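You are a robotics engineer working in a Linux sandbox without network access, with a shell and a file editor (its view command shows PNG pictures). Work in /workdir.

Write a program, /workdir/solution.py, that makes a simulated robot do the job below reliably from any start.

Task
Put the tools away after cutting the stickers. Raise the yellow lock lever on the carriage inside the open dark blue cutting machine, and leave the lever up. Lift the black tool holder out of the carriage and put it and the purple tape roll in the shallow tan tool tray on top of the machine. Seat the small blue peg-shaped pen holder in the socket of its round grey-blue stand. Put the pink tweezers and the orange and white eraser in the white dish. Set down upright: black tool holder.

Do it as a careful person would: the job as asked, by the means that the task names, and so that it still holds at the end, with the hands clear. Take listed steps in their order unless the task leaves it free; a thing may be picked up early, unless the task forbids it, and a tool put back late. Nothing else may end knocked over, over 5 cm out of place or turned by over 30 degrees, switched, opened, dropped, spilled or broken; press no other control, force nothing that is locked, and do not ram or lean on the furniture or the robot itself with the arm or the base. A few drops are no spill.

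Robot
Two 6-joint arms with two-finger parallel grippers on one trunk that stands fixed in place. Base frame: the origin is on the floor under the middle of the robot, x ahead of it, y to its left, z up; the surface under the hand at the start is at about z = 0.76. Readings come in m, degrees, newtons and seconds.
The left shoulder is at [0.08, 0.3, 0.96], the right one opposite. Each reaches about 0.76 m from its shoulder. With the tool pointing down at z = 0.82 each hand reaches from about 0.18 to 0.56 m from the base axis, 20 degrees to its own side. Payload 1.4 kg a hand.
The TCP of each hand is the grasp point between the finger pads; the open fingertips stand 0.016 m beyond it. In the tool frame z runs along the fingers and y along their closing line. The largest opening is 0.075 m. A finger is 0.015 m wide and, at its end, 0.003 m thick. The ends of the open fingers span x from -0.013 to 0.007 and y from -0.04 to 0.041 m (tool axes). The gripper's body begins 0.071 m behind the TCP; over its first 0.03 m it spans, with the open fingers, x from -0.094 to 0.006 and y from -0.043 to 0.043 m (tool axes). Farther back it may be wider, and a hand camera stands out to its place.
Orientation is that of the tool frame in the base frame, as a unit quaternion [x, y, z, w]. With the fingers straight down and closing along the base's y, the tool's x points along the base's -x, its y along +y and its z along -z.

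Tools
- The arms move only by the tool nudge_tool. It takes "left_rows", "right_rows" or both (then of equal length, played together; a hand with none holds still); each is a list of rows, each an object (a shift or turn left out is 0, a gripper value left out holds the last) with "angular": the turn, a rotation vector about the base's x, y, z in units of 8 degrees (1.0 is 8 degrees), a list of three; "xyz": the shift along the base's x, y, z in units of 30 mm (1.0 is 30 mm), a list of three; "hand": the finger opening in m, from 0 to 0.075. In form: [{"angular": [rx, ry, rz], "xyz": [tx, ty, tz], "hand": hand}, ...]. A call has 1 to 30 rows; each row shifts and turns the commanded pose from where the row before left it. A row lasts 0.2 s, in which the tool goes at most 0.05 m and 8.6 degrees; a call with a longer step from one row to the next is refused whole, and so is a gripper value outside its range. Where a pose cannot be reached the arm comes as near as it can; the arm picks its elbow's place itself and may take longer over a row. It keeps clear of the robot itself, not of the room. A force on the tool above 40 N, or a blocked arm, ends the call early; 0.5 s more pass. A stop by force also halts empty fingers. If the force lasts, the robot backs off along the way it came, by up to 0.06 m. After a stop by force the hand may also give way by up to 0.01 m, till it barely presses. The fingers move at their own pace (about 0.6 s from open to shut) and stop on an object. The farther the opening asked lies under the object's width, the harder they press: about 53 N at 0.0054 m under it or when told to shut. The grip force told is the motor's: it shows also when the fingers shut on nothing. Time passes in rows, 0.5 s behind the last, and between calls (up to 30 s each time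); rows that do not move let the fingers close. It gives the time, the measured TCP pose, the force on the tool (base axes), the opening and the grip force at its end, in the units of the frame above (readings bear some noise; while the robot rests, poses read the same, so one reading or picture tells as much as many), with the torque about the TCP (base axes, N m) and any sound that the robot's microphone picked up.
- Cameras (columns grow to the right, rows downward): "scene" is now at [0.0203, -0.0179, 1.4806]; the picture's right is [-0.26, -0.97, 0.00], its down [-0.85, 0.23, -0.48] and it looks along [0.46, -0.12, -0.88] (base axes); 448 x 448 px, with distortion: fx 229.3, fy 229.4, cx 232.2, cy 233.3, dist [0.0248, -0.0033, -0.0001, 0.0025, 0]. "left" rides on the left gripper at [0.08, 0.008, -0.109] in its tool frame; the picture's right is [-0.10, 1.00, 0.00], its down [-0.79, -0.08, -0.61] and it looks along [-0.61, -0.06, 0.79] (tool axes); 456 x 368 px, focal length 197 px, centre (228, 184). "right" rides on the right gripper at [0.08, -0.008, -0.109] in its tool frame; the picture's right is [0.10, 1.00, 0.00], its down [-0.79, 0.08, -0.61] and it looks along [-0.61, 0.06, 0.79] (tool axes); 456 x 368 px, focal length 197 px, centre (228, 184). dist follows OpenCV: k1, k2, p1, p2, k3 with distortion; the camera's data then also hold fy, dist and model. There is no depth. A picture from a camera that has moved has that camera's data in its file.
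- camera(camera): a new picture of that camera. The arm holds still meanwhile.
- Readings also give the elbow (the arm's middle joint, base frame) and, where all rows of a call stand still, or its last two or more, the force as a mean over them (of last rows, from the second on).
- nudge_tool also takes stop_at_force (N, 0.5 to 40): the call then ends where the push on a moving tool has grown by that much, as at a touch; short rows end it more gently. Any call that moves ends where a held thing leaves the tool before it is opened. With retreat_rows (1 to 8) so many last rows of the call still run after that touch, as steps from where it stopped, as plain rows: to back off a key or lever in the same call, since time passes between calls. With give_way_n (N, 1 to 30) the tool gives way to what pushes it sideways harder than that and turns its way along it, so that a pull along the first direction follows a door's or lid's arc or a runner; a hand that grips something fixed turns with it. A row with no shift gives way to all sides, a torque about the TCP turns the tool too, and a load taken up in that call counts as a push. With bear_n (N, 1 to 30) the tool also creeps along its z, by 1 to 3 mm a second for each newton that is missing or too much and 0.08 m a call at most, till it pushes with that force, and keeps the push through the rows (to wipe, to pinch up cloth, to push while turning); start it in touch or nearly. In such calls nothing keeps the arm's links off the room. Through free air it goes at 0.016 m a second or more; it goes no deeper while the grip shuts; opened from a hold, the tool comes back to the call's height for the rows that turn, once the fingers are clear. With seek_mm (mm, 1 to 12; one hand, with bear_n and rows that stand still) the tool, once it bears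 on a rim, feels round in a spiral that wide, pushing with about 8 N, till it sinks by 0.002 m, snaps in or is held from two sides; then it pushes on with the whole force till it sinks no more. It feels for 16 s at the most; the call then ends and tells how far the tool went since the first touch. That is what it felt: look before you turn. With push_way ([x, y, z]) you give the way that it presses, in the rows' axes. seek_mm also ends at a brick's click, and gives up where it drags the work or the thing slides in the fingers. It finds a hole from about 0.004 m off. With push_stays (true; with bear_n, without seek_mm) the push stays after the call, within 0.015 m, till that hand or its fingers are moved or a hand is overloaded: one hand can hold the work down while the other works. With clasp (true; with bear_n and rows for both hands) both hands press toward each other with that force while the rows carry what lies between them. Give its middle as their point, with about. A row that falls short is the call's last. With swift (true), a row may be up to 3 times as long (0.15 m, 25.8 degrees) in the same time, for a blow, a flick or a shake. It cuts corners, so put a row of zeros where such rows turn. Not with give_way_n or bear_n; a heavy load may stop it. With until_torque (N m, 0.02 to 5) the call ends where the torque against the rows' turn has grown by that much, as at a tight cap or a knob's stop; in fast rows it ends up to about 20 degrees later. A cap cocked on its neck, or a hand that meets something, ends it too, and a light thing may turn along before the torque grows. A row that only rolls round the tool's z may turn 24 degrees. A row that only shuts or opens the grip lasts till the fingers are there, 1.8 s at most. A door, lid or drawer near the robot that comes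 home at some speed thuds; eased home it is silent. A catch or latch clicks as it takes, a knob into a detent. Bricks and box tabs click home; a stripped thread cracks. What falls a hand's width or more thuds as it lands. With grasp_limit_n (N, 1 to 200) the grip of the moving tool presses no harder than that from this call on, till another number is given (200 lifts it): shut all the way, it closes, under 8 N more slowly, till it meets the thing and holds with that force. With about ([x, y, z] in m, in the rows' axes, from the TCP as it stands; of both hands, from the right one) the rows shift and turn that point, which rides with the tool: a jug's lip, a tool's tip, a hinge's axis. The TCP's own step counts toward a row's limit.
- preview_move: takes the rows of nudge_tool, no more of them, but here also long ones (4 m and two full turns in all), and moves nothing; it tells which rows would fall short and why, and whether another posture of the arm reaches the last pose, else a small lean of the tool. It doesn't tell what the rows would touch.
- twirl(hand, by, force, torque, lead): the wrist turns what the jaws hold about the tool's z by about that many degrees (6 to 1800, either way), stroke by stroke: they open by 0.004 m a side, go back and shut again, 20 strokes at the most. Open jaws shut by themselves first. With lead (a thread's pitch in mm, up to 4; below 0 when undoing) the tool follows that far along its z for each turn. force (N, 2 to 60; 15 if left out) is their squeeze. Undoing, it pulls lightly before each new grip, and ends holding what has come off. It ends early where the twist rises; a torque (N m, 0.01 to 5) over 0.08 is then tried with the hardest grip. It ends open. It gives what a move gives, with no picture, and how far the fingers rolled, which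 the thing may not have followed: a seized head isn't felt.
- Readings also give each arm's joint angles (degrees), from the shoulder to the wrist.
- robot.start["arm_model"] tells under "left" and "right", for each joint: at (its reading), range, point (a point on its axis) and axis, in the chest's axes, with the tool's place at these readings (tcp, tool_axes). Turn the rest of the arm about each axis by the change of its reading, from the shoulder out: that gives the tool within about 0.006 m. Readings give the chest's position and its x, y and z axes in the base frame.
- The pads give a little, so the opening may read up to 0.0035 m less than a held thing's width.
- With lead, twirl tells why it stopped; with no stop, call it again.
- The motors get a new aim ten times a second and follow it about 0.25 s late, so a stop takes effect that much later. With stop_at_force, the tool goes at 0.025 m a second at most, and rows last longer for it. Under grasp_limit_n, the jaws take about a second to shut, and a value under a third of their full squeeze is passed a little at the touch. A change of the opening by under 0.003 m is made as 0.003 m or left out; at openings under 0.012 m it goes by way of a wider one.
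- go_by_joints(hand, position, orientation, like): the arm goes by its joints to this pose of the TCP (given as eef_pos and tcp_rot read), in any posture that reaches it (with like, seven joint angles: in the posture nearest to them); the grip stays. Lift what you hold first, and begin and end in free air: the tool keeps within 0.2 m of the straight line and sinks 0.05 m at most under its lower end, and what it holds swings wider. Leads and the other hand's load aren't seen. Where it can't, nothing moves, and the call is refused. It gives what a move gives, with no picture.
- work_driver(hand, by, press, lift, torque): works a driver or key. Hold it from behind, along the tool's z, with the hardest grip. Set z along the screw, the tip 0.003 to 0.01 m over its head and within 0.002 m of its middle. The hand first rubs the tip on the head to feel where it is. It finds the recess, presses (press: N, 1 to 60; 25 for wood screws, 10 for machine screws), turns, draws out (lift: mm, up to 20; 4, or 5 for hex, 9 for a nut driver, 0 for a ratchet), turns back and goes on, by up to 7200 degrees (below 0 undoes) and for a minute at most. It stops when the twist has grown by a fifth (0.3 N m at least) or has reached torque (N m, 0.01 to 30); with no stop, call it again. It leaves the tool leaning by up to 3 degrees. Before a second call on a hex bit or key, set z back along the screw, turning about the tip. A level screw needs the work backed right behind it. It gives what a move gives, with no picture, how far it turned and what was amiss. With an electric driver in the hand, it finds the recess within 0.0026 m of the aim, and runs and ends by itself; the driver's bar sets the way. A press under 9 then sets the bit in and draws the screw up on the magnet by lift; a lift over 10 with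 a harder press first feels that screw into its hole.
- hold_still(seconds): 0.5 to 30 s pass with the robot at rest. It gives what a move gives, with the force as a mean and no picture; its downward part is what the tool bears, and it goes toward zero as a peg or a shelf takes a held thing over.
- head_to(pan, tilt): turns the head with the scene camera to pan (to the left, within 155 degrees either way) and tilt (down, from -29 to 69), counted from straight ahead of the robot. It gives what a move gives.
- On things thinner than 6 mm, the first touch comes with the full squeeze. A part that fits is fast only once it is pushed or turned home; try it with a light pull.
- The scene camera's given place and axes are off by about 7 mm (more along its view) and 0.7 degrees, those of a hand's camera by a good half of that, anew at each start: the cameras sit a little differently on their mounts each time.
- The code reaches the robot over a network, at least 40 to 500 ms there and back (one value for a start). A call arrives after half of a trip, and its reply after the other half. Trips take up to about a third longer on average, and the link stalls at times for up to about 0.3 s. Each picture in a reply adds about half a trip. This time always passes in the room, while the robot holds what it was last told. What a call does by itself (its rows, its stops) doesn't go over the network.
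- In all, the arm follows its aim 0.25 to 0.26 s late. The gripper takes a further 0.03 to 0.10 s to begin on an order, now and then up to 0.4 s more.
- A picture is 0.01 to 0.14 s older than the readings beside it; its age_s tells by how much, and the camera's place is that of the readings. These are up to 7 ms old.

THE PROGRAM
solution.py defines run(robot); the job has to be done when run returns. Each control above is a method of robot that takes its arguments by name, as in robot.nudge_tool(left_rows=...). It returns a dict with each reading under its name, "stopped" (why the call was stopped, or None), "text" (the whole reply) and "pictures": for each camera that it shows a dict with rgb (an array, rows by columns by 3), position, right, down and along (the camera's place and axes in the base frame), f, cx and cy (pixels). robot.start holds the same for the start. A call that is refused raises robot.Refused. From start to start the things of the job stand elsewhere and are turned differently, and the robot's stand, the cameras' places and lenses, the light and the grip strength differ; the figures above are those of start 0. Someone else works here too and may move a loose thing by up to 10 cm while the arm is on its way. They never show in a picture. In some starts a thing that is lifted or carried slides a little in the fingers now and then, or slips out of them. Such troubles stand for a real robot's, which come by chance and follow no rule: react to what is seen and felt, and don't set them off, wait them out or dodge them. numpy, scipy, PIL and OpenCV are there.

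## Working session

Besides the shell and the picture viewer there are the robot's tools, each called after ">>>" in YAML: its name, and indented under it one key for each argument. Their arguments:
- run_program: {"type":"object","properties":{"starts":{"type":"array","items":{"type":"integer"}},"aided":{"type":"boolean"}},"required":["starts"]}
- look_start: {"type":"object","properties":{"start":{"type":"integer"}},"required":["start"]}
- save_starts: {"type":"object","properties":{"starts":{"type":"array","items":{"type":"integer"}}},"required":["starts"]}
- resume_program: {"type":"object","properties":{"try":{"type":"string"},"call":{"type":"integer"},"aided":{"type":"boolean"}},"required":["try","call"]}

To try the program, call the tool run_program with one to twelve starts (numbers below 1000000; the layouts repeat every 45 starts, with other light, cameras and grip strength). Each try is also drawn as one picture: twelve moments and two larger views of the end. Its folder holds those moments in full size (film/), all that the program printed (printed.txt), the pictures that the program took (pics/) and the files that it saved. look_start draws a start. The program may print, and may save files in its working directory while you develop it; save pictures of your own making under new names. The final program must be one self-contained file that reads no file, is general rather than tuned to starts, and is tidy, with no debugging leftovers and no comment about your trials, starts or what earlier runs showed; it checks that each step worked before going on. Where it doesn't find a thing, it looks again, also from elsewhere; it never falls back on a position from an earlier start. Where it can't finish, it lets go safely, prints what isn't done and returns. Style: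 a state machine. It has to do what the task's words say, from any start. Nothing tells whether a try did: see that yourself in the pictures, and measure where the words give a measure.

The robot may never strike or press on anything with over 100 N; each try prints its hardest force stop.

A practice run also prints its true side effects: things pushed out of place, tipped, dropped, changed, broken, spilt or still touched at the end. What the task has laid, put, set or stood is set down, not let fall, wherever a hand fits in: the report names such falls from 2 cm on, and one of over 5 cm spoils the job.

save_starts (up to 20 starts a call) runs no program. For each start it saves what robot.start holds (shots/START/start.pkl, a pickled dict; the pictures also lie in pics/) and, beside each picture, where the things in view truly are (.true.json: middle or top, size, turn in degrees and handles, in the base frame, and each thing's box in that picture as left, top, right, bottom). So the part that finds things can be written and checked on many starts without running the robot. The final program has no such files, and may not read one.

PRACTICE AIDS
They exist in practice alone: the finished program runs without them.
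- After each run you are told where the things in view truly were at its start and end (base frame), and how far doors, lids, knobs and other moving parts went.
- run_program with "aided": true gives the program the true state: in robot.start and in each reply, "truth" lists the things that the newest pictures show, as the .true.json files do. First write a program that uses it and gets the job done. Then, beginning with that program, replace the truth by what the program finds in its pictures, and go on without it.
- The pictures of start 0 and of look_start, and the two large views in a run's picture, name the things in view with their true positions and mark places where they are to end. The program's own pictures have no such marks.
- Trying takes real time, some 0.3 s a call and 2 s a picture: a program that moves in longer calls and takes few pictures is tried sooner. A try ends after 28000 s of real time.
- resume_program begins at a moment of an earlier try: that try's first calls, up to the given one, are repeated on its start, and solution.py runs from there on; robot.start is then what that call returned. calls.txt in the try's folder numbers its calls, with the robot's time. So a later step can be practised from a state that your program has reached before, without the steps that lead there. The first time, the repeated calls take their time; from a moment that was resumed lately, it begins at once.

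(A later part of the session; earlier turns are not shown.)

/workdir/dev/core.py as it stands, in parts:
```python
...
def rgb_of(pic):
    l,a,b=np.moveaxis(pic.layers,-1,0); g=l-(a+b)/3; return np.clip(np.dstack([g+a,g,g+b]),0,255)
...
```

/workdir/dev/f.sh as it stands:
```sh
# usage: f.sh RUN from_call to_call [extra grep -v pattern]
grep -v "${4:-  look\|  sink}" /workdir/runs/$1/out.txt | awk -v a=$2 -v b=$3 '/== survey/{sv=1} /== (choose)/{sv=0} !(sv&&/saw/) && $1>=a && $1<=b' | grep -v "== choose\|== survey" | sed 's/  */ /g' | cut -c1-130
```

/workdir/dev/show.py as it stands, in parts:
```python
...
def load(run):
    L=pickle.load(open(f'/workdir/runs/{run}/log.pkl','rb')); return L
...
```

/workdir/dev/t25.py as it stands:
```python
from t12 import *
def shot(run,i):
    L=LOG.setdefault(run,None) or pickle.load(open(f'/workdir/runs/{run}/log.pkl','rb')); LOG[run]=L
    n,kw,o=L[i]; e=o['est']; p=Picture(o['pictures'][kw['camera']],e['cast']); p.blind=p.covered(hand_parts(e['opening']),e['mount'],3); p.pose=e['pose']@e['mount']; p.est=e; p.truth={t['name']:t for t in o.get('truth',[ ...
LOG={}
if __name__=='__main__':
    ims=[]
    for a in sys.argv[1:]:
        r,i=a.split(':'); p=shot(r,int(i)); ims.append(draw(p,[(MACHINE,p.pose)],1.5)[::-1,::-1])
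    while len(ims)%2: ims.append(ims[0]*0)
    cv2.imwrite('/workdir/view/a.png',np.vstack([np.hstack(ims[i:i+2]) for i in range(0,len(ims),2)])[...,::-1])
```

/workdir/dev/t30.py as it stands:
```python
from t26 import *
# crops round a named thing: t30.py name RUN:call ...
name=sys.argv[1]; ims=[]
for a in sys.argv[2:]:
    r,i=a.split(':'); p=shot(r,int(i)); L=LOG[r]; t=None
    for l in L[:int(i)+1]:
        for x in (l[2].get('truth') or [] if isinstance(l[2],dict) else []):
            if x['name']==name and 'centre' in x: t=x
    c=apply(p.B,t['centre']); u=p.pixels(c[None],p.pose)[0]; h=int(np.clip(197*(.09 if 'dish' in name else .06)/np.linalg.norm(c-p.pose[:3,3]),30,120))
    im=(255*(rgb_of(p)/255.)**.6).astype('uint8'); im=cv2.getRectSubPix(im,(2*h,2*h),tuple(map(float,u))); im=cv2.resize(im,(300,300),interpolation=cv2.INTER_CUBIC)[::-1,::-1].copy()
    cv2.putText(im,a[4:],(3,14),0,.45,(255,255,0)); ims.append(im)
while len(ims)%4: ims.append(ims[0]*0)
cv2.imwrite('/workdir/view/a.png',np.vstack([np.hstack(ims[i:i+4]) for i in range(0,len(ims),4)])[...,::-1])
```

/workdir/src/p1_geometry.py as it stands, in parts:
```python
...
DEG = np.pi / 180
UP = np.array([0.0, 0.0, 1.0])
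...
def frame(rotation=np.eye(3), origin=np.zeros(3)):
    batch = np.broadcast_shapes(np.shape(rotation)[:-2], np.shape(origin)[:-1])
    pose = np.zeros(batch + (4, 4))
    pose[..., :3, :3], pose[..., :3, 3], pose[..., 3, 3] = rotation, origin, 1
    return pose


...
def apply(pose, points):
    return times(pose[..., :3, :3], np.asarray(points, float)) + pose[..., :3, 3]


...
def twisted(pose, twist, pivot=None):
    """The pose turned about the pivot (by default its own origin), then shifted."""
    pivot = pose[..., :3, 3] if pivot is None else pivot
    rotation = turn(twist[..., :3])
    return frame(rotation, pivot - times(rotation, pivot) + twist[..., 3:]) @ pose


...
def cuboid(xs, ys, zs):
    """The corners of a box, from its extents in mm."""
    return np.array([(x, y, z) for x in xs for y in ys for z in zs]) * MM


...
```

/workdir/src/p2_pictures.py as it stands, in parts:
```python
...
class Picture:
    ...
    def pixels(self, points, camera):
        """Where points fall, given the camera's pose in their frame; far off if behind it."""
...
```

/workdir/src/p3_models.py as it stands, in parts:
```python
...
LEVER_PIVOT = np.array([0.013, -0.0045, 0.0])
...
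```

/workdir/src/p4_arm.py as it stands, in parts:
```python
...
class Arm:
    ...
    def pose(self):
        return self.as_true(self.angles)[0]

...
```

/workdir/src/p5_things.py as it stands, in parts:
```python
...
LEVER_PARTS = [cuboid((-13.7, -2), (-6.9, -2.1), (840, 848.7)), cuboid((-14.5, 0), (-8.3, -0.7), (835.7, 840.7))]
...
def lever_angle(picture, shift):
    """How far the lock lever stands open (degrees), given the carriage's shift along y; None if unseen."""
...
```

>>> run_program:
  starts: [1,5,6,8,9,10,11,12]
  aided: true

```text
start 1: the program ran to its end; ended at 428 s after 208 calls; force stops 0; side effects: none; picture: runs/017_start1/film.png
truly, at the start (base frame, m): washi tape middle [0.502, 0.254, 0.767], turned 180.0 degrees; plotter tool tray top [0.753, 0.1, 0.886], turned -90.0 degrees; holder lock lever middle [0.678, -0.004, 0.84], turned to 0.0 degrees (shut 0.0, open 75.0); contour holder middle [0.679, 0.01, 0.829], turned -90.0 degrees; pen holder middle [0.506, 0.341, 0.785], turned 30.0 degrees; holder stand top [0.44, 0.1, 0.764], turned -90.0 degrees; craft tweezers middle [0.36, -0.187, 0.761], turned -96.0 degrees; sorting dish middle [0.513, -0.33, 0.781], turned 79.0 degrees; eraser middle [0.351, -0.307, 0.766], turned -121.0 degrees; tweezer leg middle [0.361, -0.18, 0.765], turned to -0.0 degrees (shut 0.0, open 3.0); holder stand middle [0.44, 0.1, 0.775], turned -90.0 degrees; plotter front cover middle [0.546, 0.0, 0.783], turned to 119.6 degrees (shut 0.0, open 120.0); notebook cover middle [0.712, -0.458, 0.772], turned to -0.0 degrees (shut 0.0, open 180.0); feed key middle [0.721, -0.098, 0.91], slid to -0.0 (shut 0.0, open 0.002); data lead connector middle [0.657, 0.564, 0.764],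 turned 117.0 degrees; plotter control panel middle [0.753, -0.126, 0.911], turned to 12.0 degrees (shut 12.0, open 62.0)
truly, at the end (base frame, m): washi tape middle [0.756, 0.069, 0.893], turned -122.0 degrees; plotter tool tray top [0.753, 0.1, 0.886], turned -90.0 degrees; holder lock lever middle [0.685, -0.016, 0.84], turned to 60.5 degrees (shut 0.0, open 75.0); contour holder middle [0.753, 0.167, 0.911], turned -98.0 degrees; pen holder middle [0.443, 0.098, 0.789], turned 41.0 degrees; holder stand top [0.442, 0.098, 0.764], turned -90.0 degrees; craft tweezers middle [0.481, -0.33, 0.792], turned -157.0 degrees; sorting dish middle [0.513, -0.33, 0.781], turned 79.0 degrees; eraser middle [0.52, -0.342, 0.778], turned -141.0 degrees; tweezer leg middle [0.489, -0.326, 0.793], turned to -0.0 degrees (shut 0.0, open 3.0)
truly, parts that move: holder lock lever turns from 0 (shut) to 75 (open) degrees: 0 at the start, 0 to 60.5 on the way, 60.5 at the end; tweezer leg turns from 0 (shut) to 3 (open) degrees: -0 at the start, -0 to -0 on the way, -0 at the end; plotter front cover turns from 0 (shut) to 120 (open) degrees: 119.6 at the start, 119.6 to 119.6 on the way, 119.6 at the end; notebook cover turns from 0 (shut) to 180 (open) degrees: -0 at the start, -0 to -0 on the way, -0 at the end; feed key slides from 0 (shut) to 2 (open) mm: -0 at the start, -0 to -0 on the way, -0 at the end; plotter control panel turns from 12 (shut) to 62 (open) degrees: 12 at the start, 12 to 12 on the way, 12 at the end; plotter carriage slides from -52 (shut) to 252 (open) mm: 90 at the start, 90 to 90.1 on the way, 90.1 at the end; start key slides from 0 (shut) to 2 (open) mm: -0 at the start, -0 to -0 on the way, -0 at the end

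start 5: the program ran to its end; ended at 429 s after 211 calls; force stops 0; side effects: none; picture: runs/017_start5/film.png
truly, at the start (base frame, m): washi tape middle [0.5, 0.358, 0.767], turned 178.0 degrees; plotter tool tray top [0.753, 0.1, 0.886], turned -90.0 degrees; holder lock lever middle [0.678, -0.004, 0.84], turned to 0.0 degrees (shut 0.0, open 75.0); contour holder middle [0.679, 0.01, 0.829], turned -90.0 degrees; pen holder middle [0.353, 0.309, 0.785], turned 113.0 degrees; holder stand top [0.44, 0.1, 0.764], turned -90.0 degrees; craft tweezers middle [0.406, -0.066, 0.761], turned -68.0 degrees; sorting dish middle [0.476, -0.317, 0.781], turned 38.0 degrees; eraser middle [0.34, -0.26, 0.766], turned 38.0 degrees; holder stand middle [0.44, 0.1, 0.775], turned -90.0 degrees; tweezer leg middle [0.403, -0.059, 0.765], turned to -0.0 degrees (shut 0.0, open 3.0); plotter front cover middle [0.546, 0.0, 0.783], turned to 119.6 degrees (shut 0.0, open 120.0); start key middle [0.721, -0.14, 0.91], slid to -0.0 (shut 0.0, open 0.002); notebook cover middle [0.712, -0.458, 0.772], turned to -0.0 degrees (shut 0.0, open 180.0); flowered notebook middle [0.712, -0.458, 0.765], turned -104.0 degrees; feed key middle [0.721, -0.098, 0.91], slid to -0.0 (shut 0.0, open 0.002)
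truly, at the end (base frame, m): washi tape middle [0.751, 0.07, 0.893], turned 179.0 degrees; plotter tool tray top [0.753, 0.1, 0.886], turned -90.0 degrees; holder lock lever middle [0.685, -0.016, 0.84], turned to 62.7 degrees (shut 0.0, open 75.0); contour holder middle [0.756, 0.168, 0.911], turned -87.0 degrees; pen holder middle [0.443, 0.098, 0.789], turned 113.0 degrees; holder stand top [0.443, 0.099, 0.764], turned -89.0 degrees; craft tweezers middle [0.473, -0.347, 0.795], turned 43.0 degrees; sorting dish middle [0.476, -0.317, 0.781], turned 38.0 degrees; eraser middle [0.472, -0.306, 0.778], turned 29.0 degrees; tweezer leg middle [0.465, -0.348, 0.797], turned to -0.0 degrees (shut 0.0, open 3.0)
truly, parts that move: holder lock lever turns from 0 (shut) to 75 (open) degrees: 0 at the start, 0 to 62.7 on the way, 62.7 at the end; tweezer leg turns from 0 (shut) to 3 (open) degrees: -0 at the start, -0 to 0.7 on the way, -0 at the end; plotter front cover turns from 0 (shut) to 120 (open) degrees: 119.6 at the start, 119.6 to 119.6 on the way, 119.6 at the end; start key slides from 0 (shut) to 2 (open) mm: -0 at the start, -0 to -0 on the way, -0 at the end; notebook cover turns from 0 (shut) to 180 (open) degrees: -0 at the start, -0 to -0 on the way, -0 at the end; feed key slides from 0 (shut) to 2 (open) mm: -0 at the start, -0 to -0 on the way, -0 at the end; plotter control panel turns from 12 (shut) to 62 (open) degrees: 12 at the start, 12 to 12 on the way, 12 at the end; home key slides from 0 (shut) to 2 (open) mm: -0 at the start, -0 to -0 on the way, -0 at the end
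Setback: the tweezers has been moved

start 6: the program ran to its end; ended at 374 s after 206 calls; force stops 0; side effects: none; picture: runs/017_start6/film.png
truly, at the start (base frame, m): washi tape middle [0.344, 0.533, 0.767], turned -1.0 degrees; plotter tool tray top [0.653, 0.3, 0.886], turned -90.0 degrees; holder lock lever middle [0.578, 0.196, 0.84], turned to 0.0 degrees (shut 0.0, open 75.0); contour holder middle [0.579, 0.21, 0.829], turned -90.0 degrees; pen holder middle [0.454, 0.491, 0.785], turned 7.0 degrees; holder stand top [0.34, 0.3, 0.764], turned -90.0 degrees; sorting dish middle [0.402, -0.196, 0.781], turned 1.0 degrees; eraser middle [0.427, -0.099, 0.766], turned 21.0 degrees; notebook cover middle [0.612, -0.258, 0.772], turned to -0.0 degrees (shut 0.0, open 180.0); flowered notebook middle [0.612, -0.258, 0.765], turned -104.0 degrees; small parcel middle [0.57, -0.52, 0.78], turned -85.0 degrees; holder stand middle [0.34, 0.3, 0.775], turned -90.0 degrees; home key middle [0.621, 0.018, 0.91], slid to -0.0 (shut 0.0, open 0.002); data lead middle [0.635, 0.669, 0.763]; tweezer leg middle [0.335, 0.115, 0.765], turned to -0.0 degrees (shut 0.0, open 3.0)
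truly, at the end (base frame, m): washi tape middle [0.65, 0.327, 0.893], turned 30.0 degrees; plotter tool tray top [0.653, 0.3, 0.886], turned -90.0 degrees; holder lock lever middle [0.584, 0.186, 0.84], turned to 57.8 degrees (shut 0.0, open 75.0); contour holder middle [0.651, 0.231, 0.911], turned -129.0 degrees; pen holder middle [0.342, 0.3, 0.789], turned 18.0 degrees; holder stand top [0.341, 0.3, 0.764], turned -90.0 degrees; craft tweezers middle [0.372, -0.199, 0.794], turned -143.0 degrees; sorting dish middle [0.402, -0.196, 0.781], turned 1.0 degrees; eraser middle [0.41, -0.205, 0.777], turned 40.0 degrees; small parcel middle [0.57, -0.52, 0.78], turned -85.0 degrees
truly, parts that move: holder lock lever turns from 0 (shut) to 75 (open) degrees: 0 at the start, 0 to 57.8 on the way, 57.8 at the end; notebook cover turns from 0 (shut) to 180 (open) degrees: -0 at the start, -0 to -0 on the way, -0 at the end; home key slides from 0 (shut) to 2 (open) mm: -0 at the start, -0 to -0 on the way, -0 at the end; tweezer leg turns from 0 (shut) to 3 (open) degrees: -0 at the start, -0 to -0 on the way, -0 at the end; plotter carriage slides from -52 (shut) to 252 (open) mm: 90 at the start, 88.5 to 90 on the way, 88.5 at the end; plotter front cover turns from 0 (shut) to 120 (open) degrees: 119.6 at the start, 119.6 to 119.6 on the way, 119.6 at the end; plotter control panel turns from 12 (shut) to 62 (open) degrees: 12 at the start, 12 to 12 on the way, 12 at the end; feed key slides from 0 (shut) to 2 (open) mm: -0 at the start, -0 to -0 on the way, -0 at the end

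start 8: the program ran to its end; ended at 459 s after 238 calls; force stops 0; side effects: none; picture: runs/017_start8/film.png
truly, at the start (base frame, m): washi tape middle [0.578, 0.43, 0.767], turned 132.0 degrees; plotter tool tray top [0.753, 0.1, 0.886], turned -90.0 degrees; holder lock lever middle [0.678, -0.004, 0.84], turned to 0.0 degrees (shut 0.0, open 75.0); contour holder middle [0.679, 0.01, 0.829], turned -90.0 degrees; pen holder middle [0.482, 0.326, 0.785], turned 101.0 degrees; holder stand top [0.44, 0.1, 0.764], turned -90.0 degrees; craft tweezers middle [0.441, -0.208, 0.761], turned 99.0 degrees; sorting dish middle [0.53, -0.468, 0.781], turned 118.0 degrees; eraser middle [0.464, -0.339, 0.766], turned 162.0 degrees; tweezer leg middle [0.442, -0.216, 0.765], turned to -0.0 degrees (shut 0.0, open 3.0); plotter front cover middle [0.546, 0.0, 0.783], turned to 119.6 degrees (shut 0.0, open 120.0); data lead connector middle [0.657, 0.564, 0.764], turned 117.0 degrees; notebook cover middle [0.712, -0.458, 0.772], turned to -0.0 degrees (shut 0.0, open 180.0); feed key middle [0.721, -0.098, 0.91], slid to -0.0 (shut 0.0, open 0.002); plotter control panel middle [0.753, -0.126, 0.911], turned to 12.0 degrees (shut 12.0, open 62.0); holder stand middle [0.44, 0.1, 0.775], turned -90.0 degrees
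truly, at the end (base frame, m): washi tape middle [0.753, 0.068, 0.893], turned 142.0 degrees; plotter tool tray top [0.753, 0.1, 0.886], turned -90.0 degrees; holder lock lever middle [0.685, -0.016, 0.84], turned to 63.1 degrees (shut 0.0, open 75.0); contour holder middle [0.75, 0.166, 0.911], turned -78.0 degrees; pen holder middle [0.441, 0.099, 0.789], turned 101.0 degrees; holder stand top [0.441, 0.099, 0.764], turned -90.0 degrees; craft tweezers middle [0.54, -0.436, 0.794], turned 45.0 degrees; sorting dish middle [0.53, -0.468, 0.781], turned 118.0 degrees; eraser middle [0.537, -0.477, 0.777], turned -151.0 degrees; tweezer leg middle [0.534, -0.442, 0.795], turned to -0.0 degrees (shut 0.0, open 3.0)
truly, parts that move: holder lock lever turns from 0 (shut) to 75 (open) degrees: 0 at the start, 0 to 63.1 on the way, 63.1 at the end; tweezer leg turns from 0 (shut) to 3 (open) degrees: -0 at the start, -0 to 0.1 on the way, -0 at the end; plotter front cover turns from 0 (shut) to 120 (open) degrees: 119.6 at the start, 119.6 to 119.6 on the way, 119.6 at the end; notebook cover turns from 0 (shut) to 180 (open) degrees: -0 at the start, -0 to -0 on the way, -0 at the end; feed key slides from 0 (shut) to 2 (open) mm: -0 at the start, -0 to -0 on the way, -0 at the end; plotter control panel turns from 12 (shut) to 62 (open) degrees: 12 at the start, 12 to 12 on the way, 12 at the end; plotter carriage slides from -52 (shut) to 252 (open) mm: 90 at the start, 89.2 to 90 on the way, 89.2 at the end; home key slides from 0 (shut) to 2 (open) mm: -0 at the start, -0 to -0 on the way, -0 at the end
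Setback: not all is in the tray

start 9: the program ran to its end; ended at 416 s after 209 calls; force stops 0; side effects: none; picture: runs/017_start9/film.png
truly, at the start (base frame, m): washi tape middle [0.474, 0.424, 0.767], turned -109.0 degrees; plotter tool tray top [0.653, 0.2, 0.886], turned -90.0 degrees; contour holder middle [0.579, 0.11, 0.829], turned -90.0 degrees; pen holder middle [0.282, 0.271, 0.785], turned -106.0 degrees; holder stand top [0.34, 0.2, 0.764], turned -90.0 degrees; sorting dish middle [0.411, -0.354, 0.781], turned -130.0 degrees; eraser middle [0.345, -0.138, 0.766], turned 3.0 degrees; notebook cover middle [0.612, -0.358, 0.772], turned to -0.0 degrees (shut 0.0, open 180.0); flowered notebook middle [0.612, -0.358, 0.765], turned -104.0 degrees; tweezer leg middle [0.241, -0.099, 0.765], turned to -0.0 degrees (shut 0.0, open 3.0); home key middle [0.621, -0.082, 0.91], slid to -0.0 (shut 0.0, open 0.002); data lead connector middle [0.557, 0.664, 0.764], turned 117.0 degrees; start key middle [0.621, -0.04, 0.91], slid to -0.0 (shut 0.0, open 0.002); plotter control panel middle [0.653, -0.026, 0.911], turned to 12.0 degrees (shut 12.0, open 62.0); feed key middle [0.621, 0.002, 0.91], slid to -0.0 (shut 0.0, open 0.002); small parcel middle [0.57, -0.62, 0.78], turned -85.0 degrees
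truly, at the end (base frame, m): washi tape middle [0.652, 0.169, 0.893], turned -99.0 degrees; plotter tool tray top [0.653, 0.2, 0.886], turned -90.0 degrees; holder lock lever middle [0.585, 0.083, 0.84], turned to 63.2 degrees (shut 0.0, open 75.0); contour holder middle [0.648, 0.268, 0.911], turned -90.0 degrees; pen holder middle [0.341, 0.2, 0.789], turned -66.0 degrees; holder stand top [0.341, 0.199, 0.764], turned -90.0 degrees; craft tweezers middle [0.416, -0.387, 0.796], turned 55.0 degrees; sorting dish middle [0.411, -0.354, 0.781], turned -130.0 degrees; eraser middle [0.406, -0.348, 0.776], turned 40.0 degrees; tweezer leg middle [0.41, -0.39, 0.801], turned to -0.0 degrees (shut 0.0, open 3.0); small parcel middle [0.57, -0.62, 0.78], turned -85.0 degrees
truly, parts that move: notebook cover turns from 0 (shut) to 180 (open) degrees: -0 at the start, -0 to -0 on the way, -0 at the end; tweezer leg turns from 0 (shut) to 3 (open) degrees: -0 at the start, -0 to -0 on the way, -0 at the end; home key slides from 0 (shut) to 2 (open) mm: -0 at the start, -0 to -0 on the way, -0 at the end; start key slides from 0 (shut) to 2 (open) mm: -0 at the start, -0 to -0 on the way, -0 at the end; plotter control panel turns from 12 (shut) to 62 (open) degrees: 12 at the start, 12 to 12 on the way, 12 at the end; feed key slides from 0 (shut) to 2 (open) mm: -0 at the start, -0 to -0 on the way, -0 at the end; plotter front cover turns from 0 (shut) to 120 (open) degrees: 119.6 at the start, 119.6 to 119.6 on the way, 119.6 at the end; plotter carriage slides from -52 (shut) to 252 (open) mm: 90 at the start, 90 to 90.3 on the way, 90.3 at the end
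Setback: the tweezers has been moved

start 10: the program ran to its end; ended at 461 s after 215 calls; force stops 0; side effects: none; picture: runs/017_start10/film.png
truly, at the start (base frame, m): washi tape middle [0.476, 0.432, 0.767], turned -50.0 degrees; plotter tool tray top [0.703, 0.15, 0.886], turned -90.0 degrees; holder lock lever middle [0.628, 0.046, 0.84], turned to 0.0 degrees (shut 0.0, open 75.0); contour holder middle [0.629, 0.06, 0.829], turned -90.0 degrees; pen holder middle [0.279, 0.263, 0.785], turned 174.0 degrees; holder stand top [0.39, 0.15, 0.764], turned -90.0 degrees; craft tweezers middle [0.511, -0.271, 0.761], turned 76.0 degrees; sorting dish middle [0.405, -0.396, 0.781], turned -166.0 degrees; eraser middle [0.387, -0.28, 0.766], turned -9.0 degrees; tweezer leg middle [0.509, -0.278, 0.765], turned to -0.0 degrees (shut 0.0, open 3.0); notebook cover middle [0.662, -0.408, 0.772], turned to -0.0 degrees (shut 0.0, open 180.0); flowered notebook middle [0.662, -0.408, 0.765], turned -104.0 degrees; home key middle [0.671, -0.132, 0.91], slid to -0.0 (shut 0.0, open 0.002); data lead connector middle [0.607, 0.614, 0.764], turned 117.0 degrees; start key middle [0.671, -0.09, 0.91], slid to -0.0 (shut 0.0, open 0.002); feed key middle [0.671, -0.048, 0.91], slid to -0.0 (shut 0.0, open 0.002)
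truly, at the end (base frame, m): washi tape middle [0.702, 0.12, 0.893], turned -36.0 degrees; plotter tool tray top [0.703, 0.15, 0.886], turned -90.0 degrees; holder lock lever middle [0.638, 0.028, 0.84], turned to 75.0 degrees (shut 0.0, open 75.0); contour holder middle [0.698, 0.22, 0.911], turned -97.0 degrees; pen holder middle [0.389, 0.15, 0.789], turned -156.0 degrees; holder stand top [0.389, 0.15, 0.764], turned -89.0 degrees; craft tweezers middle [0.405, -0.426, 0.795], turned 46.0 degrees; sorting dish middle [0.405, -0.396, 0.781], turned -166.0 degrees; eraser middle [0.398, -0.389, 0.776], turned 44.0 degrees; tweezer leg middle [0.399, -0.429, 0.8], turned to -0.0 degrees (shut 0.0, open 3.0)
truly, parts that move: holder lock lever turns from 0 (shut) to 75 (open) degrees: 0 at the start, 0 to 75 on the way, 75 at the end; tweezer leg turns from 0 (shut) to 3 (open) degrees: -0 at the start, -0 to 0.9 on the way, -0 at the end; notebook cover turns from 0 (shut) to 180 (open) degrees: -0 at the start, -0 to -0 on the way, -0 at the end; home key slides from 0 (shut) to 2 (open) mm: -0 at the start, -0 to -0 on the way, -0 at the end; start key slides from 0 (shut) to 2 (open) mm: -0 at the start, -0 to -0 on the way, -0 at the end; feed key slides from 0 (shut) to 2 (open) mm: -0 at the start, -0 to -0 on the way, -0 at the end; plotter front cover turns from 0 (shut) to 120 (open) degrees: 119.6 at the start, 119.6 to 119.6 on the way, 119.6 at the end; plotter control panel turns from 12 (shut) to 62 (open) degrees: 12 at the start, 12 to 12 on the way, 12 at the end

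start 11: the program ran to its end; ended at 387 s after 201 calls; force stops 0; side effects: none; picture: runs/017_start11/film.png
truly, at the start (base frame, m): washi tape middle [0.432, 0.402, 0.767], turned 132.0 degrees; plotter tool tray top [0.653, 0.1, 0.886], turned -90.0 degrees; holder lock lever middle [0.578, -0.004, 0.84], turned to 0.0 degrees (shut 0.0, open 75.0); contour holder middle [0.579, 0.01, 0.829], turned -90.0 degrees; pen holder middle [0.254, 0.317, 0.785], turned 101.0 degrees; holder stand top [0.34, 0.1, 0.764], turned -90.0 degrees; craft tweezers middle [0.269, -0.184, 0.761], turned -100.0 degrees; sorting dish middle [0.414, -0.403, 0.781], turned -159.0 degrees; eraser middle [0.25, -0.288, 0.766], turned -166.0 degrees; tweezer leg middle [0.271, -0.177, 0.765], turned to -0.0 degrees (shut 0.0, open 3.0); holder stand middle [0.34, 0.1, 0.775], turned -90.0 degrees; start key middle [0.621, -0.14, 0.91], slid to -0.0 (shut 0.0, open 0.002); notebook cover middle [0.612, -0.458, 0.772], turned to -0.0 degrees (shut 0.0, open 180.0); flowered notebook middle [0.612, -0.458, 0.765], turned -104.0 degrees; feed key middle [0.621, -0.098, 0.91], slid to -0.0 (shut 0.0, open 0.002); plotter control panel middle [0.653, -0.126, 0.911], turned to 12.0 degrees (shut 12.0, open 62.0)
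truly, at the end (base frame, m): washi tape middle [0.653, 0.069, 0.893], turned 122.0 degrees; plotter tool tray top [0.653, 0.1, 0.886], turned -90.0 degrees; holder lock lever middle [0.586, -0.017, 0.84], turned to 64.8 degrees (shut 0.0, open 75.0); contour holder middle [0.653, 0.168, 0.911], turned -127.0 degrees; pen holder middle [0.338, 0.102, 0.789], turned 150.0 degrees; holder stand top [0.338, 0.101, 0.764], turned -88.0 degrees; craft tweezers middle [0.402, -0.437, 0.793], turned -131.0 degrees; sorting dish middle [0.414, -0.403, 0.781], turned -159.0 degrees; eraser middle [0.411, -0.398, 0.776], turned -127.0 degrees; tweezer leg middle [0.407, -0.43, 0.794], turned to -0.0 degrees (shut 0.0, open 3.0); data lead connector middle [0.557, 0.564, 0.764], turned 117.0 degrees
truly, parts that move: holder lock lever turns from 0 (shut) to 75 (open) degrees: 0 at the start, 0 to 64.8 on the way, 64.8 at the end; tweezer leg turns from 0 (shut) to 3 (open) degrees: -0 at the start, -0 to -0 on the way, -0 at the end; start key slides from 0 (shut) to 2 (open) mm: -0 at the start, -0 to -0 on the way, -0 at the end; notebook cover turns from 0 (shut) to 180 (open) degrees: -0 at the start, -0 to -0 on the way, -0 at the end; feed key slides from 0 (shut) to 2 (open) mm: -0 at the start, -0 to -0 on the way, -0 at the end; plotter control panel turns from 12 (shut) to 62 (open) degrees: 12 at the start, 12 to 12 on the way, 12 at the end; plotter front cover turns from 0 (shut) to 120 (open) degrees: 119.6 at the start, 119.6 to 119.6 on the way, 119.6 at the end; power key slides from 0 (shut) to 2 (open) mm: -0 at the start, -0 to -0 on the way, -0 at the end

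start 12: the program ran to its end; ended at 858 s after 385 calls; force stops 0; side effects: none; picture: runs/017_start12/film.png
truly, at the start (base frame, m): washi tape middle [0.553, 0.5, 0.767], turned -46.0 degrees; plotter tool tray top [0.803, 0.15, 0.886], turned -90.0 degrees; holder lock lever middle [0.728, 0.046, 0.84], turned to 0.0 degrees (shut 0.0, open 75.0); contour holder middle [0.729, 0.06, 0.829], turned -90.0 degrees; pen holder middle [0.416, 0.201, 0.785], turned -162.0 degrees; holder stand top [0.49, 0.15, 0.764], turned -90.0 degrees; craft tweezers middle [0.457, -0.084, 0.761], turned 103.0 degrees; sorting dish middle [0.49, -0.385, 0.781], turned 164.0 degrees; eraser middle [0.468, -0.243, 0.766], turned -47.0 degrees; holder stand middle [0.49, 0.15, 0.775], turned -90.0 degrees; tweezer leg middle [0.459, -0.092, 0.765], turned to -0.0 degrees (shut 0.0, open 3.0); plotter front cover middle [0.596, 0.05, 0.783], turned to 119.6 degrees (shut 0.0, open 120.0); notebook cover middle [0.762, -0.408, 0.772], turned to -0.0 degrees (shut 0.0, open 180.0); flowered notebook middle [0.762, -0.408, 0.765], turned -104.0 degrees; plotter carriage middle [0.751, 0.059, 0.837], slid to 0.09 (shut -0.052, open 0.252)
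truly, at the end (base frame, m): washi tape middle [0.799, 0.121, 0.893], turned -35.0 degrees; plotter tool tray top [0.803, 0.15, 0.886], turned -90.0 degrees; holder lock lever middle [0.738, 0.028, 0.84], turned to 75.0 degrees (shut 0.0, open 75.0); contour holder middle [0.782, 0.22, 0.911], turned -51.0 degrees; pen holder middle [0.493, 0.148, 0.789], turned -171.0 degrees; holder stand top [0.492, 0.148, 0.764], turned -89.0 degrees; craft tweezers middle [0.481, -0.411, 0.795], turned 32.0 degrees; sorting dish middle [0.49, -0.385, 0.781], turned 164.0 degrees; eraser middle [0.482, -0.37, 0.778], turned 27.0 degrees; tweezer leg middle [0.472, -0.411, 0.797], turned to -0.0 degrees (shut 0.0, open 3.0)
truly, parts that move: holder lock lever turns from 0 (shut) to 75 (open) degrees: 0 at the start, 0 to 75 on the way, 75 at the end; tweezer leg turns from 0 (shut) to 3 (open) degrees: -0 at the start, -0 to -0 on the way, -0 at the end; plotter front cover turns from 0 (shut) to 120 (open) degrees: 119.6 at the start, 119.6 to 119.6 on the way, 119.6 at the end; notebook cover turns from 0 (shut) to 180 (open) degrees: -0 at the start, -0 to -0 on the way, -0 at the end; plotter carriage slides from -52 (shut) to 252 (open) mm: 90 at the start, 90 to 95.5 on the way, 94.7 at the end; plotter control panel turns from 12 (shut) to 62 (open) degrees: 12 at the start, 12 to 12 on the way, 12 at the end; power key slides from 0 (shut) to 2 (open) mm: -0 at the start, -0 to -0 on the way, -0 at the end; feed key slides from 0 (shut) to 2 (open) mm: -0 at the start, -0 to -0 on the way, -0 at the end
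Setback: the lock lever did not move
Setback: there is no way to take the black tool holder
Setback: not all is in the tray
Setback: the black tool holder is not where it was
Setback: there is no way to take the black tool holder
Setback: there is no way to take the black tool holder
Setback: there is no way to take the black tool holder
Setback: there is no way to take the black tool holder
Setback: there is no way to take the black tool holder
Not done: putting the black tool holder in the tray.
```

```bash
cd /workdir; for s in 1 5 6 8 9 10 11 12; do echo "--- $s"; grep -h "lever angle\|poke\|SETBACK\|SLIDE\|resync\|holder fit\|cpu\|heard" runs/017_start$s/out.txt | sed 's/  */ /g' | cut -c1-110 | tr '\n' ';' | cut -c1-900; echo; done
```

```text
--- 1
 10 27 poke left -15/61; 18 50 lever angle 0; 30 70 lever angle 75; 61 124 holder fit 0.37 0.37; 98 203 holder fit 0.28 0.29;100 207 holder fit 0.39 0.28;194 398 SLIDE? tool xyz, tilt [ 5.8 0.5 -2.8 -0.2] w 21.3;208 428 cpu 20;

--- 5
 10 25 poke left -15/61; 18 47 lever angle 0; 29 64 lever angle 75; 60 112 holder fit 0.38 0.38; 62 116 holder fit 0.14 0.17; 64 121 holder fit 0.37 0.26; 96 186 holder fit 0.27 0.25; 98 189 holder fit 0.40 0.26;145 288 SETBACK the tweezers has been moved;168 338 SLIDE? tool xyz, tilt [ 2.7 1.5 5.2 -0.3] w 8.5;211 429 cpu 26;

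--- 6
 11 27 poke left -15/61; 19 48 lever angle 0; 32 66 lever angle 75; 62 110 holder fit 0.66 0.52; 95 173 holder fit 0.66 0.42;154 281 SLIDE? tool xyz, tilt [ 4.9 -0.6 3.4 0.8] w 9.2;155 287 SLIDE? tool xyz, tilt [ 1.3 4.3 -0.2 0.2] w 9.2;206 374 cpu 20;

--- 8
 10 26 poke left -15/61; 18 49 lever angle 0; 31 69 lever angle 75; 62 118 holder fit 0.38 0.39; 64 121 holder fit 0.11 0.18; 66 126 holder fit 0.24 0.17; 66 126 SETBACK not all is in the tray; 71 141 holder fit 0.38 0.38; 98 187 holder fit 0.37 0.35;132 254 holder fit 0.30 0.37;134 258 holder fit 0.37 0.33;238 459 cpu 28;

--- 9
 10 25 poke left -15/61; 18 46 lever angle 0; 31 65 lever angle 75; 58 108 holder fit 0.63 0.45; 90 173 holder fit 0.59 0.54;138 274 SETBACK the tweezers has been moved;164 332 SLIDE? tool xyz, tilt [-5.1 2.2 0.8 -0.9] w 9.2;196 394 SLIDE? tool xyz, tilt [-3.6 1.4 -1.8 0.3] w 21.4;209 416 cpu 24;

--- 10
 10 28 poke left -15/61; 18 52 lever angle 0; 31 75 lever angle 60; 31 75 poke left -20/52; 33 78 lever angle 75; 33 78 poke left -20/55; 35 80 lever angle 70; 46 98 heard : click; 48 102 lever angle 75; 80 159 holder fit 0.61 0.43;110 229 holder fit 0.46 0.46;215 460 cpu 24;

--- 11
 10 25 poke left -15/61; 18 48 lever angle 0; 28 62 lever angle 75; 61 114 holder fit 0.54 0.37; 95 178 holder fit 0.41 0.36;154 295 SLIDE? tool xyz, tilt [15.7 0.4 -4.7 -0.3] w 8.4;201 387 cpu 20;

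--- 12
 10 27 poke left -20/64; 18 50 lever angle 0; 31 71 lever angle 40; 31 71 poke left -39/69/r42; 36 79 lever angle 50; 45 94 heard : click; 47 98 lever angle 50; 47 98 poke left -39/69/r42; 49 100 lever angle 55; 60 119 lever angle 55; 60 119 poke left -39/69/r42; 62 121 lever angle 50; 73 140 lever angle 55; 73 140 SETBACK the lock lever did not move; 77 152 poke left -39/69/r42; 83 166 lever angle 65; 94 185 lever angle 60; 94 185 poke left -39/69/r42; 96 187 lever angle 60;107 206 lever angle 70;127 247 SLIDE? tool xyz, tilt [-1.3 0.9 1.1 0.3] w 16.4;145 291 SETBACK there is no way to take the black tool holder;169 359 SLIDE? tool xyz, tilt [-0.2 -0.7 -1.7 6.3] w 16.4;173 370 resync [-0. 1. -2.1 0.6 -0.1 0.1];177 375 resync [ 0. -1.4 2.6 -1.3 0.3 0.2];185 390 holder fit 0.28 0.30;187 393 holder fit 0.25 0.26;189 398 holder fit 0.32 0.22;211 444 SLIDE? tool xyz, tilt [-2.2 -4.6 4.8 -0.8
```

```bash
cd /workdir/dev && export OMP_NUM_THREADS=1 && cat > t32.py <<'EOF'
from t26 import *
ims=[]
for a in sys.argv[1:]:
    r,i=a.split(':'); p=shot(r,int(i)); L=LOG[r]; t=None
    for l in L[:int(i)+1]:
        for x in (l[2].get('truth') or [] if isinstance(l[2],dict) else []):
            if x['name']=='holder lock lever': t=x
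    c=np.array([.005,-.012,.842]); u=p.pixels(c[None],p.pose)[0]; h=50
    im=(255*(rgb_of(p)/255.)**.6).astype('uint8'); im=cv2.resize(cv2.getRectSubPix(im,(2*h,2*h),tuple(map(float,u))),(400,400),interpolation=cv2.INTER_CUBIC)
    ang=[v for k,v in t.items() if k in('turned to','angle','at','value','opening')]
    sw=twisted(frame(),np.r_[UP*(ang[0] if ang else 0)*DEG,0,0,0],LEVER_PIVOT)
    for part in LEVER_PARTS+[cuboid((0, 13), (-8.3, -0.7), (835.7, 840.7))]:
        cv2.polylines(im,[cv2.convexHull(((p.pixels(apply(sw,part),p.pose)-u+h)*4).astype(np.int32))],True,(0,255,0),1)
    im=im[::-1,::-1].copy(); cv2.putText(im,a[4:]+' %s est %s'%(ang,lever_angle(p,0)),(3,14),0,.45,(255,255,0)); ims.append(im); print(t,p.pose[:3,3]*1e3) if len(ims)==1 else 0
while len(ims)%3: ims.append(ims[0]*0)
cv2.imwrite('/workdir/view/a.png',np.vstack([np.hstack(ims[i:i+3]) for i in range(0,len(ims),3)])[...,::-1])
EOF
python t32.py 017_start1:30 017_start6:32 017_start10:31 017_start10:48 017_start12:47 017_start12:31; python - <<'EOF'
import pickle
L=pickle.load(open('/workdir/runs/017_start10/log.pkl','rb'))
o=L[46][2]; print([k for k in o]); print(o['text'][-400:])
EOF
```

```text
{'name': 'holder lock lever', 'centre': [0.685, -0.016, 0.84], 'handles': [[0.682, -0.023, 0.845]], 'moves': 'turns', 'axis': [0.0, 0.0, 1.0], 'pivot': [0.692, -0.005, 0.838], 'now': 60.5, 'shut_open': [0.0, 75.0]} [-186.51   56.5   857.91]
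['stopped', 'text', 't', 'left_eef_pos', 'left_tcp_rot', 'left_ft_force', 'left_ft_torque', 'left_gripper_width', 'left_gripper_force', 'left_joint angles', 'left_elbow', 'right_eef_pos', 'right_tcp_rot', 'right_ft_force', 'right_ft_torque', 'right_gripper_width', 'right_gripper_force', 'right_joint angles', 'right_elbow', "left joints allow a turn about the tool's z of", 'chest position', 'chest axes', 'head pan, tilt', 'heard', 'truth', 'pictures']
orque: [-0.01, -0.04, 0.0]
right_gripper_width: 0.0749
right_gripper_force: 0.1
right_joint angles: [-67.1, 5.0, 0.0, 94.0, 71.3, 89.9, -0.1]
right_elbow: [0.0771, -0.3399, 1.2232]
left joints allow a turn about the tool's z of: [120.0, -110.0]
chest position: [-0.0002, -0.0001, 0.9601]
chest axes: [[1.0, 0.0, 0.0002], [0.0, 1.0, 0.0], [-0.0002, 0.0, 1.0]]
head pan, tilt: [-1.7, 54.0]
heard: click
```

View /workdir/view/a.png

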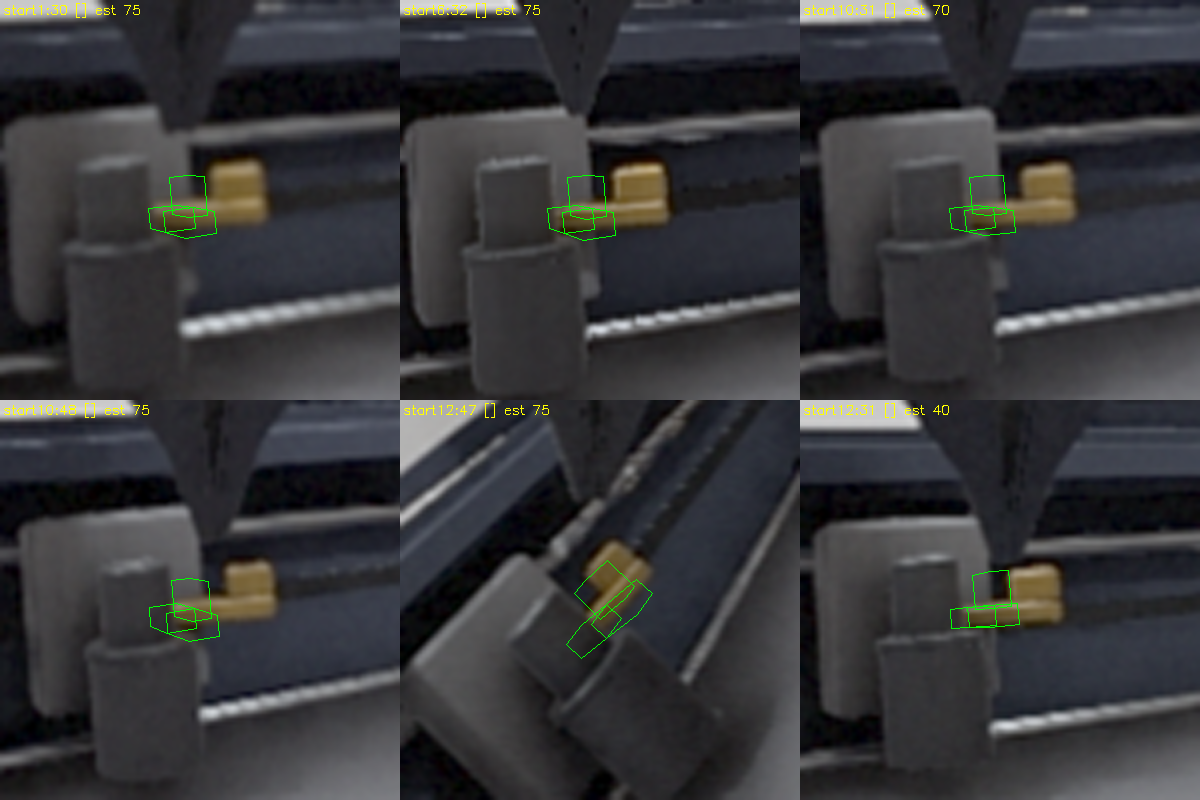

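```bash
cd /workdir && python - <<'EOF'
import pickle,glob
for d in sorted(glob.glob('runs/0*_start*')):
    try: L=pickle.load(open(d+'/log.pkl','rb'))
    except Exception: continue
    H=[];last=None;seq=[]
    for i,(n,kw,o) in enumerate(L):
        if not isinstance(o,dict): continue
        if o.get('heard'): H.append((i,o['heard']))
        for t in o.get('truth') or []:
            if t['name']=='holder lock lever' and (last is None or abs(t['now']-last)>20 or t['now']==75!=last): last=t['now']; seq.append((i,last))
    if len(seq)>1 or H: print(d[5:],H,seq)
EOF
bash dev/f.sh 017_start5 130 150; bash dev/f.sh 017_start9 122 140
```

```text
009_start7 [(59, 'click')] [(0, 0.0), (55, 29.4), (57, 53.5), (59, 75.0)]
010_start7 [(26, 'click')] [(0, 0.0), (26, 75.0)]
011_start7 [(26, 'click')] [(0, 0.0), (26, 75.0)]
012_start7 [(26, 'click')] [(0, 0.0), (26, 75.0)]
013_start7 [(26, 'click')] [(0, 0.0), (26, 75.0)]
014_start23 [(23, 'click')] [(0, 0.0), (23, 75.0)]
014_start25 [(38, 'click')] [(0, 0.0), (38, 75.0)]
014_start26 [(41, 'click')] [(13, 0.0), (41, 75.0)]
014_start4 [(30, 'click')] [(0, 0.0), (30, 75.0)]
015_start12 [] [(0, 0.0), (29, 46.6), (52, 67.6)]
015_start2 [(27, 'click'), (199, 'thud')] [(0, 0.0), (27, 75.0)]
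015_start25 [(38, 'click')] [(0, 0.0), (38, 75.0)]
015_start4 [(27, 'click')] [(0, 0.0), (27, 75.0)]
017_start1 [] [(0, 0.0), (28, 60.0)]
017_start10 [(46, 'click')] [(0, 0.0), (29, 60.1), (46, 75.0)]
017_start11 [] [(0, 0.0), (26, 64.3)]
017_start12 [(45, 'click')] [(0, 0.0), (29, 44.6), (45, 75.0)]
017_start5 [] [(0, 0.0), (27, 62.7)]
017_start6 [] [(0, 0.0), (30, 57.8)]
017_start8 [] [(0, 0.0), (29, 61.7)]
017_start9 [] [(13, 0.0), (29, 62.9)]
130 250 saw stand 0.92* [-235 98 775] hd 0 err [ 1.1 -1.1]
130 250 doubtful []
134 261 == approach tweezers
136 274 travelled 30/22 [-325.1 -99.2 1000. ] [ 0.1 -0.5 -0.3 2.8 1. 1.6]
137 274 saw tweezers 0.77 [-271 -68 763] hd -68 err [ 1.6 -2.1]
137 274 plan right -68/20
138 279 travelled -68/20 [-280.2 -77.7 837.9] [ 0.2 -0. 0.2 1.2 1.2 2.1]
140 281 saw tweezers 0.77 [-279 -54 763] hd -69 err [-5.6 12.3]
140 281 plan right -69/17
141 285 travelled -69/17 [-287. -64.4 837.8] [-0.2 0.1 -0.2 -1.7 -0.7 -2.5]
143 286 saw tweezers 0.85* [-274 -67 764] hd -68 err [-0.6 -0.6]
143 286 == grasp tweezers
145 288 saw tweezers 0.72* [-231 -127 763] hd -68 err [ 0.5 -1.7]
145 288 SETBACK the tweezers has been moved
145 288 == recover tweezers
150 302 == approach tweezers
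123 238 == check pen holder
124 240 travelled -30/22 [-290.6 130. 930. ] [-0.1 -0.6 0. 0.7 -1.7 0.5]
126 241 saw stand 0.94* [-237 99 775] hd 0 err [ 1. -0.1]
126 241 doubtful []
130 252 == approach tweezers
132 265 travelled 45/22 [-380.5 -231.3 1000. ] [ 0.1 -0.1 -0.1 -0.7 -0.9 0. ]
133 265 saw tweezers 0.79 [-336 -190 763] hd 84 err [1.3 1.9]
133 265 plan right 84/26
134 270 travelled 84/26 [-343.2 -197.3 837.9] [-0.5 -0.2 -0.2 1.4 0.1 -1.6]
136 271 saw tweezers 0.83* [-336 -191 763] hd 84 err [0.8 1.2]
136 271 == grasp tweezers
138 274 saw tweezers 0.83* [-277 -127 763] hd 82 err [-0.1 -9.9]
138 274 SETBACK the tweezers has been moved
138 274 == recover tweezers
```

```bash
cd /workdir/dev && python t30.py "contour holder" 017_start1:61 017_start1:98 017_start8:62 017_start8:64 017_start8:66 017_start12:185 017_start12:187 017_start12:189; bash f.sh 017_start12 108 260 "  look\|  sink\|travelled\|saw"
```

```text
110 212 carriage 0.62 29 -5.1
112 215 carriage 0.67 30 -5.3
120 226 closing [ 0.1 0.1 0.1 0.8 -0.3 0.8]
121 227 closed 16.4 [ 0. -0.1 0.1 0.3 -0.4 1.2]
122 230 lifted [ 0.1 0.4 0. -0. 0.2 16.5]
123 235 == carry black tool holder
123 235 == put_aside black tool holder
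126 244 load err [-2.4 -4.5 0. ] tilt est 0.2 true 0 w 16.4
127 247 SLIDE? tool xyz, tilt [-1.3 0.9 1.1 0.3] w 16.4
128 247 load err [-1.7 -0.6 -0.8] tilt est 0.7 true 1 w 16.4
141 275 == approach black tool holder
145 291 SETBACK there is no way to take the black tool holder
145 291 == recover black tool holder
149 305 == approach black tool holder
152 318 plan left -15/48
155 326 plan left -33/5/r19
158 336 == grasp black tool holder
167 355 closing [ 0.2 0.2 0.1 -0.4 1.1 -1.4]
168 356 closed 16.4 [ 0.3 0. 0.1 -0.3 1.3 -1.3]
169 359 SLIDE? tool xyz, tilt [-0.2 -0.7 -1.7 6.3] w 16.4
169 359 == carry black tool holder
172 367 load err [4.4 1.9 2.8] tilt est 1.0 true 6 w 16.4
172 367 == set_down black tool holder
173 370 resync [-0. 1. -2.1 0.6 -0.1 0.1]
174 370 load err [6.2 1. 3. ] tilt est 0.6 true 7 w 16.4
177 375 resync [ 0. -1.4 2.6 -1.3 0.3 0.2]
182 384 == check black tool holder
185 390 holder fit 0.28 0.30
185 390 doubtful ['black tool holder']
187 393 holder fit 0.25 0.26
187 393 doubtful ['black tool holder']
189 398 holder fit 0.32 0.22
189 398 doubtful []
192 406 == approach tape roll
194 414 plan left -20/47
197 418 == grasp tape roll
209 438 closing [-0. -0.6 -0. -2.9 -2.1 -0.4]
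210 441 closed 44.5 [-0.2 -0.4 0.3 -3.5 -1.4 -0.7]
211 444 SLIDE? tool xyz, tilt [-2.2 -4.6 4.8 -0.8] w 44.5
211 444 == carry tape roll
212 450 SLIDE? tool xyz, tilt [ 4.4 1.9 -5.9 -1.4] w 44.5
213 452 SLIDE? tool xyz, tilt [-2.3 1.3 -2. -0.8] w 44.5
214 452 load err [ 1.7 -1.6 -2.4] tilt est 40.8 true 40 w 44.5
214 452 == set_down tape roll
225 474 == check tape roll
227 478 holder fit 0.26 0.30
227 478 doubtful ['black tool holder']
229 482 holder fit 0.24 0.25
229 482 doubtful ['black tool holder']
231 487 holder fit 0.32 0.32
231 487 doubtful ['black tool holder']
231 487 SETBACK not all is in the tray
231 487 == recover tape roll
234 496 == approach black tool holder
234 496 == hunt black tool holder
236 504 holder fit 0.28 0.30
236 504 == approach black tool holder
238 508 plan left -15/77
241 517 not seen black tool holder None
241 517 SETBACK the black tool holder is not where it was
241 517 == recover black tool holder
246 530 == approach black tool holder
246 530 == hunt black tool holder
249 539 holder fit 0.21 0.25
249 539 == approach black tool holder
250 539 SETBACK there is no way to take the black tool holder
250 539 == recover black tool holder
253 550 == approach black tool holder
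255 558 plan left -0/77
258 566 SETBACK there is no way to take the black tool holder
258 566 == recover black tool holder
```

View /workdir/view/a.png

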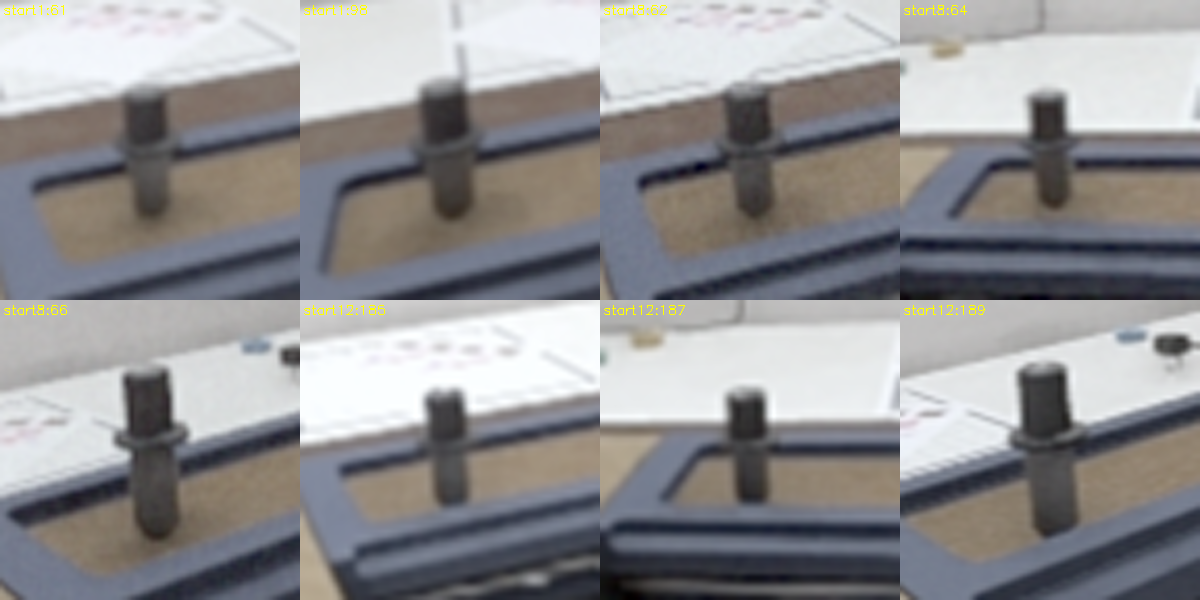

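```bash
cd /workdir/dev && bash f.sh 017_start12 126 168 "  sink\|SLIDE" | grep -v "saw \(dish\|stand\|tape\|eraser\|tweez\|pen\)"; python t30.py "contour holder" 017_start12:143 017_start12:145 017_start12:152 017_start12:155 017_start12:158 017_start12:160 2>&1 | tail -1
```

```text
126 244 load err [-2.4 -4.5 0. ] tilt est 0.2 true 0 w 16.4
126 244 look left True 0.64 137 [ 0.2 -0.3 0.3 1.2 2.9 1. ]
128 247 load err [-1.7 -0.6 -0.8] tilt est 0.7 true 1 w 16.4
128 247 look left False 0.56 116 [0. 0. 0. 0. 0. 0.]
141 275 == approach black tool holder
143 290 travelled -15/34 [-348. 15.5 930. ] [-0.3 0. 0.2 1.1 -1.1 0. ]
145 291 look left True 1.00 164 [ 0.1 0. 0.1 1.1 1.7 -0.2]
145 291 saw black tool holder 0.89 [-278 -3 775] hd 168 LYING err [ 7.8 -3.1]
145 291 SETBACK there is no way to take the black tool holder
145 291 == recover black tool holder
149 305 == approach black tool holder
151 318 travelled -15/34 [-336.1 12.5 930. ] [-0. 0. 0.1 -1.5 -1.7 0.5]
152 318 look left True 1.00 175 [-0. 0. -0. 0.3 0.3 -0.1]
152 318 saw black tool holder 0.75 [-273 -4 772] hd 165 LYING err [13.3 -3.8]
152 318 plan left -15/48
153 325 travelled -15/48 [-308. 9.8 842.7] [ 0.1 -0.1 0.2 1.4 0.3 2.4]
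155 326 look left True 0.71 133 [ 0.1 -0. -0.1 -0.1 0.2 0.3]
155 326 saw black tool holder 0.76 [-324 35 772] hd -39 LYING err [1.2 0.1]
155 326 plan left -33/5/r19
156 335 travelled -33/5/r19 [-321.7 28. 846. ] [ 0.4 0.5 -0.1 -2.4 1.7 -2.9]
158 336 look left True 1.00 137 [0.2 0.1 0.3 1.9 2.5 0.6]
158 336 saw black tool holder 0.87 [-325 34 772] hd -47 LYING err [-0.3 -0.9]
158 336 == grasp black tool holder
160 341 look left True 0.98 129 [0.2 0.1 0. 0.8 1. 0.6]
160 341 saw black tool holder 0.90 [-325 34 772] hd -49 LYING err [ 0. -0.6]
167 355 closing [ 0.2 0.2 0.1 -0.4 1.1 -1.4]
168 356 closed 16.4 [ 0.3 0. 0.1 -0.3 1.3 -1.3]
KeyError: 'est'
```

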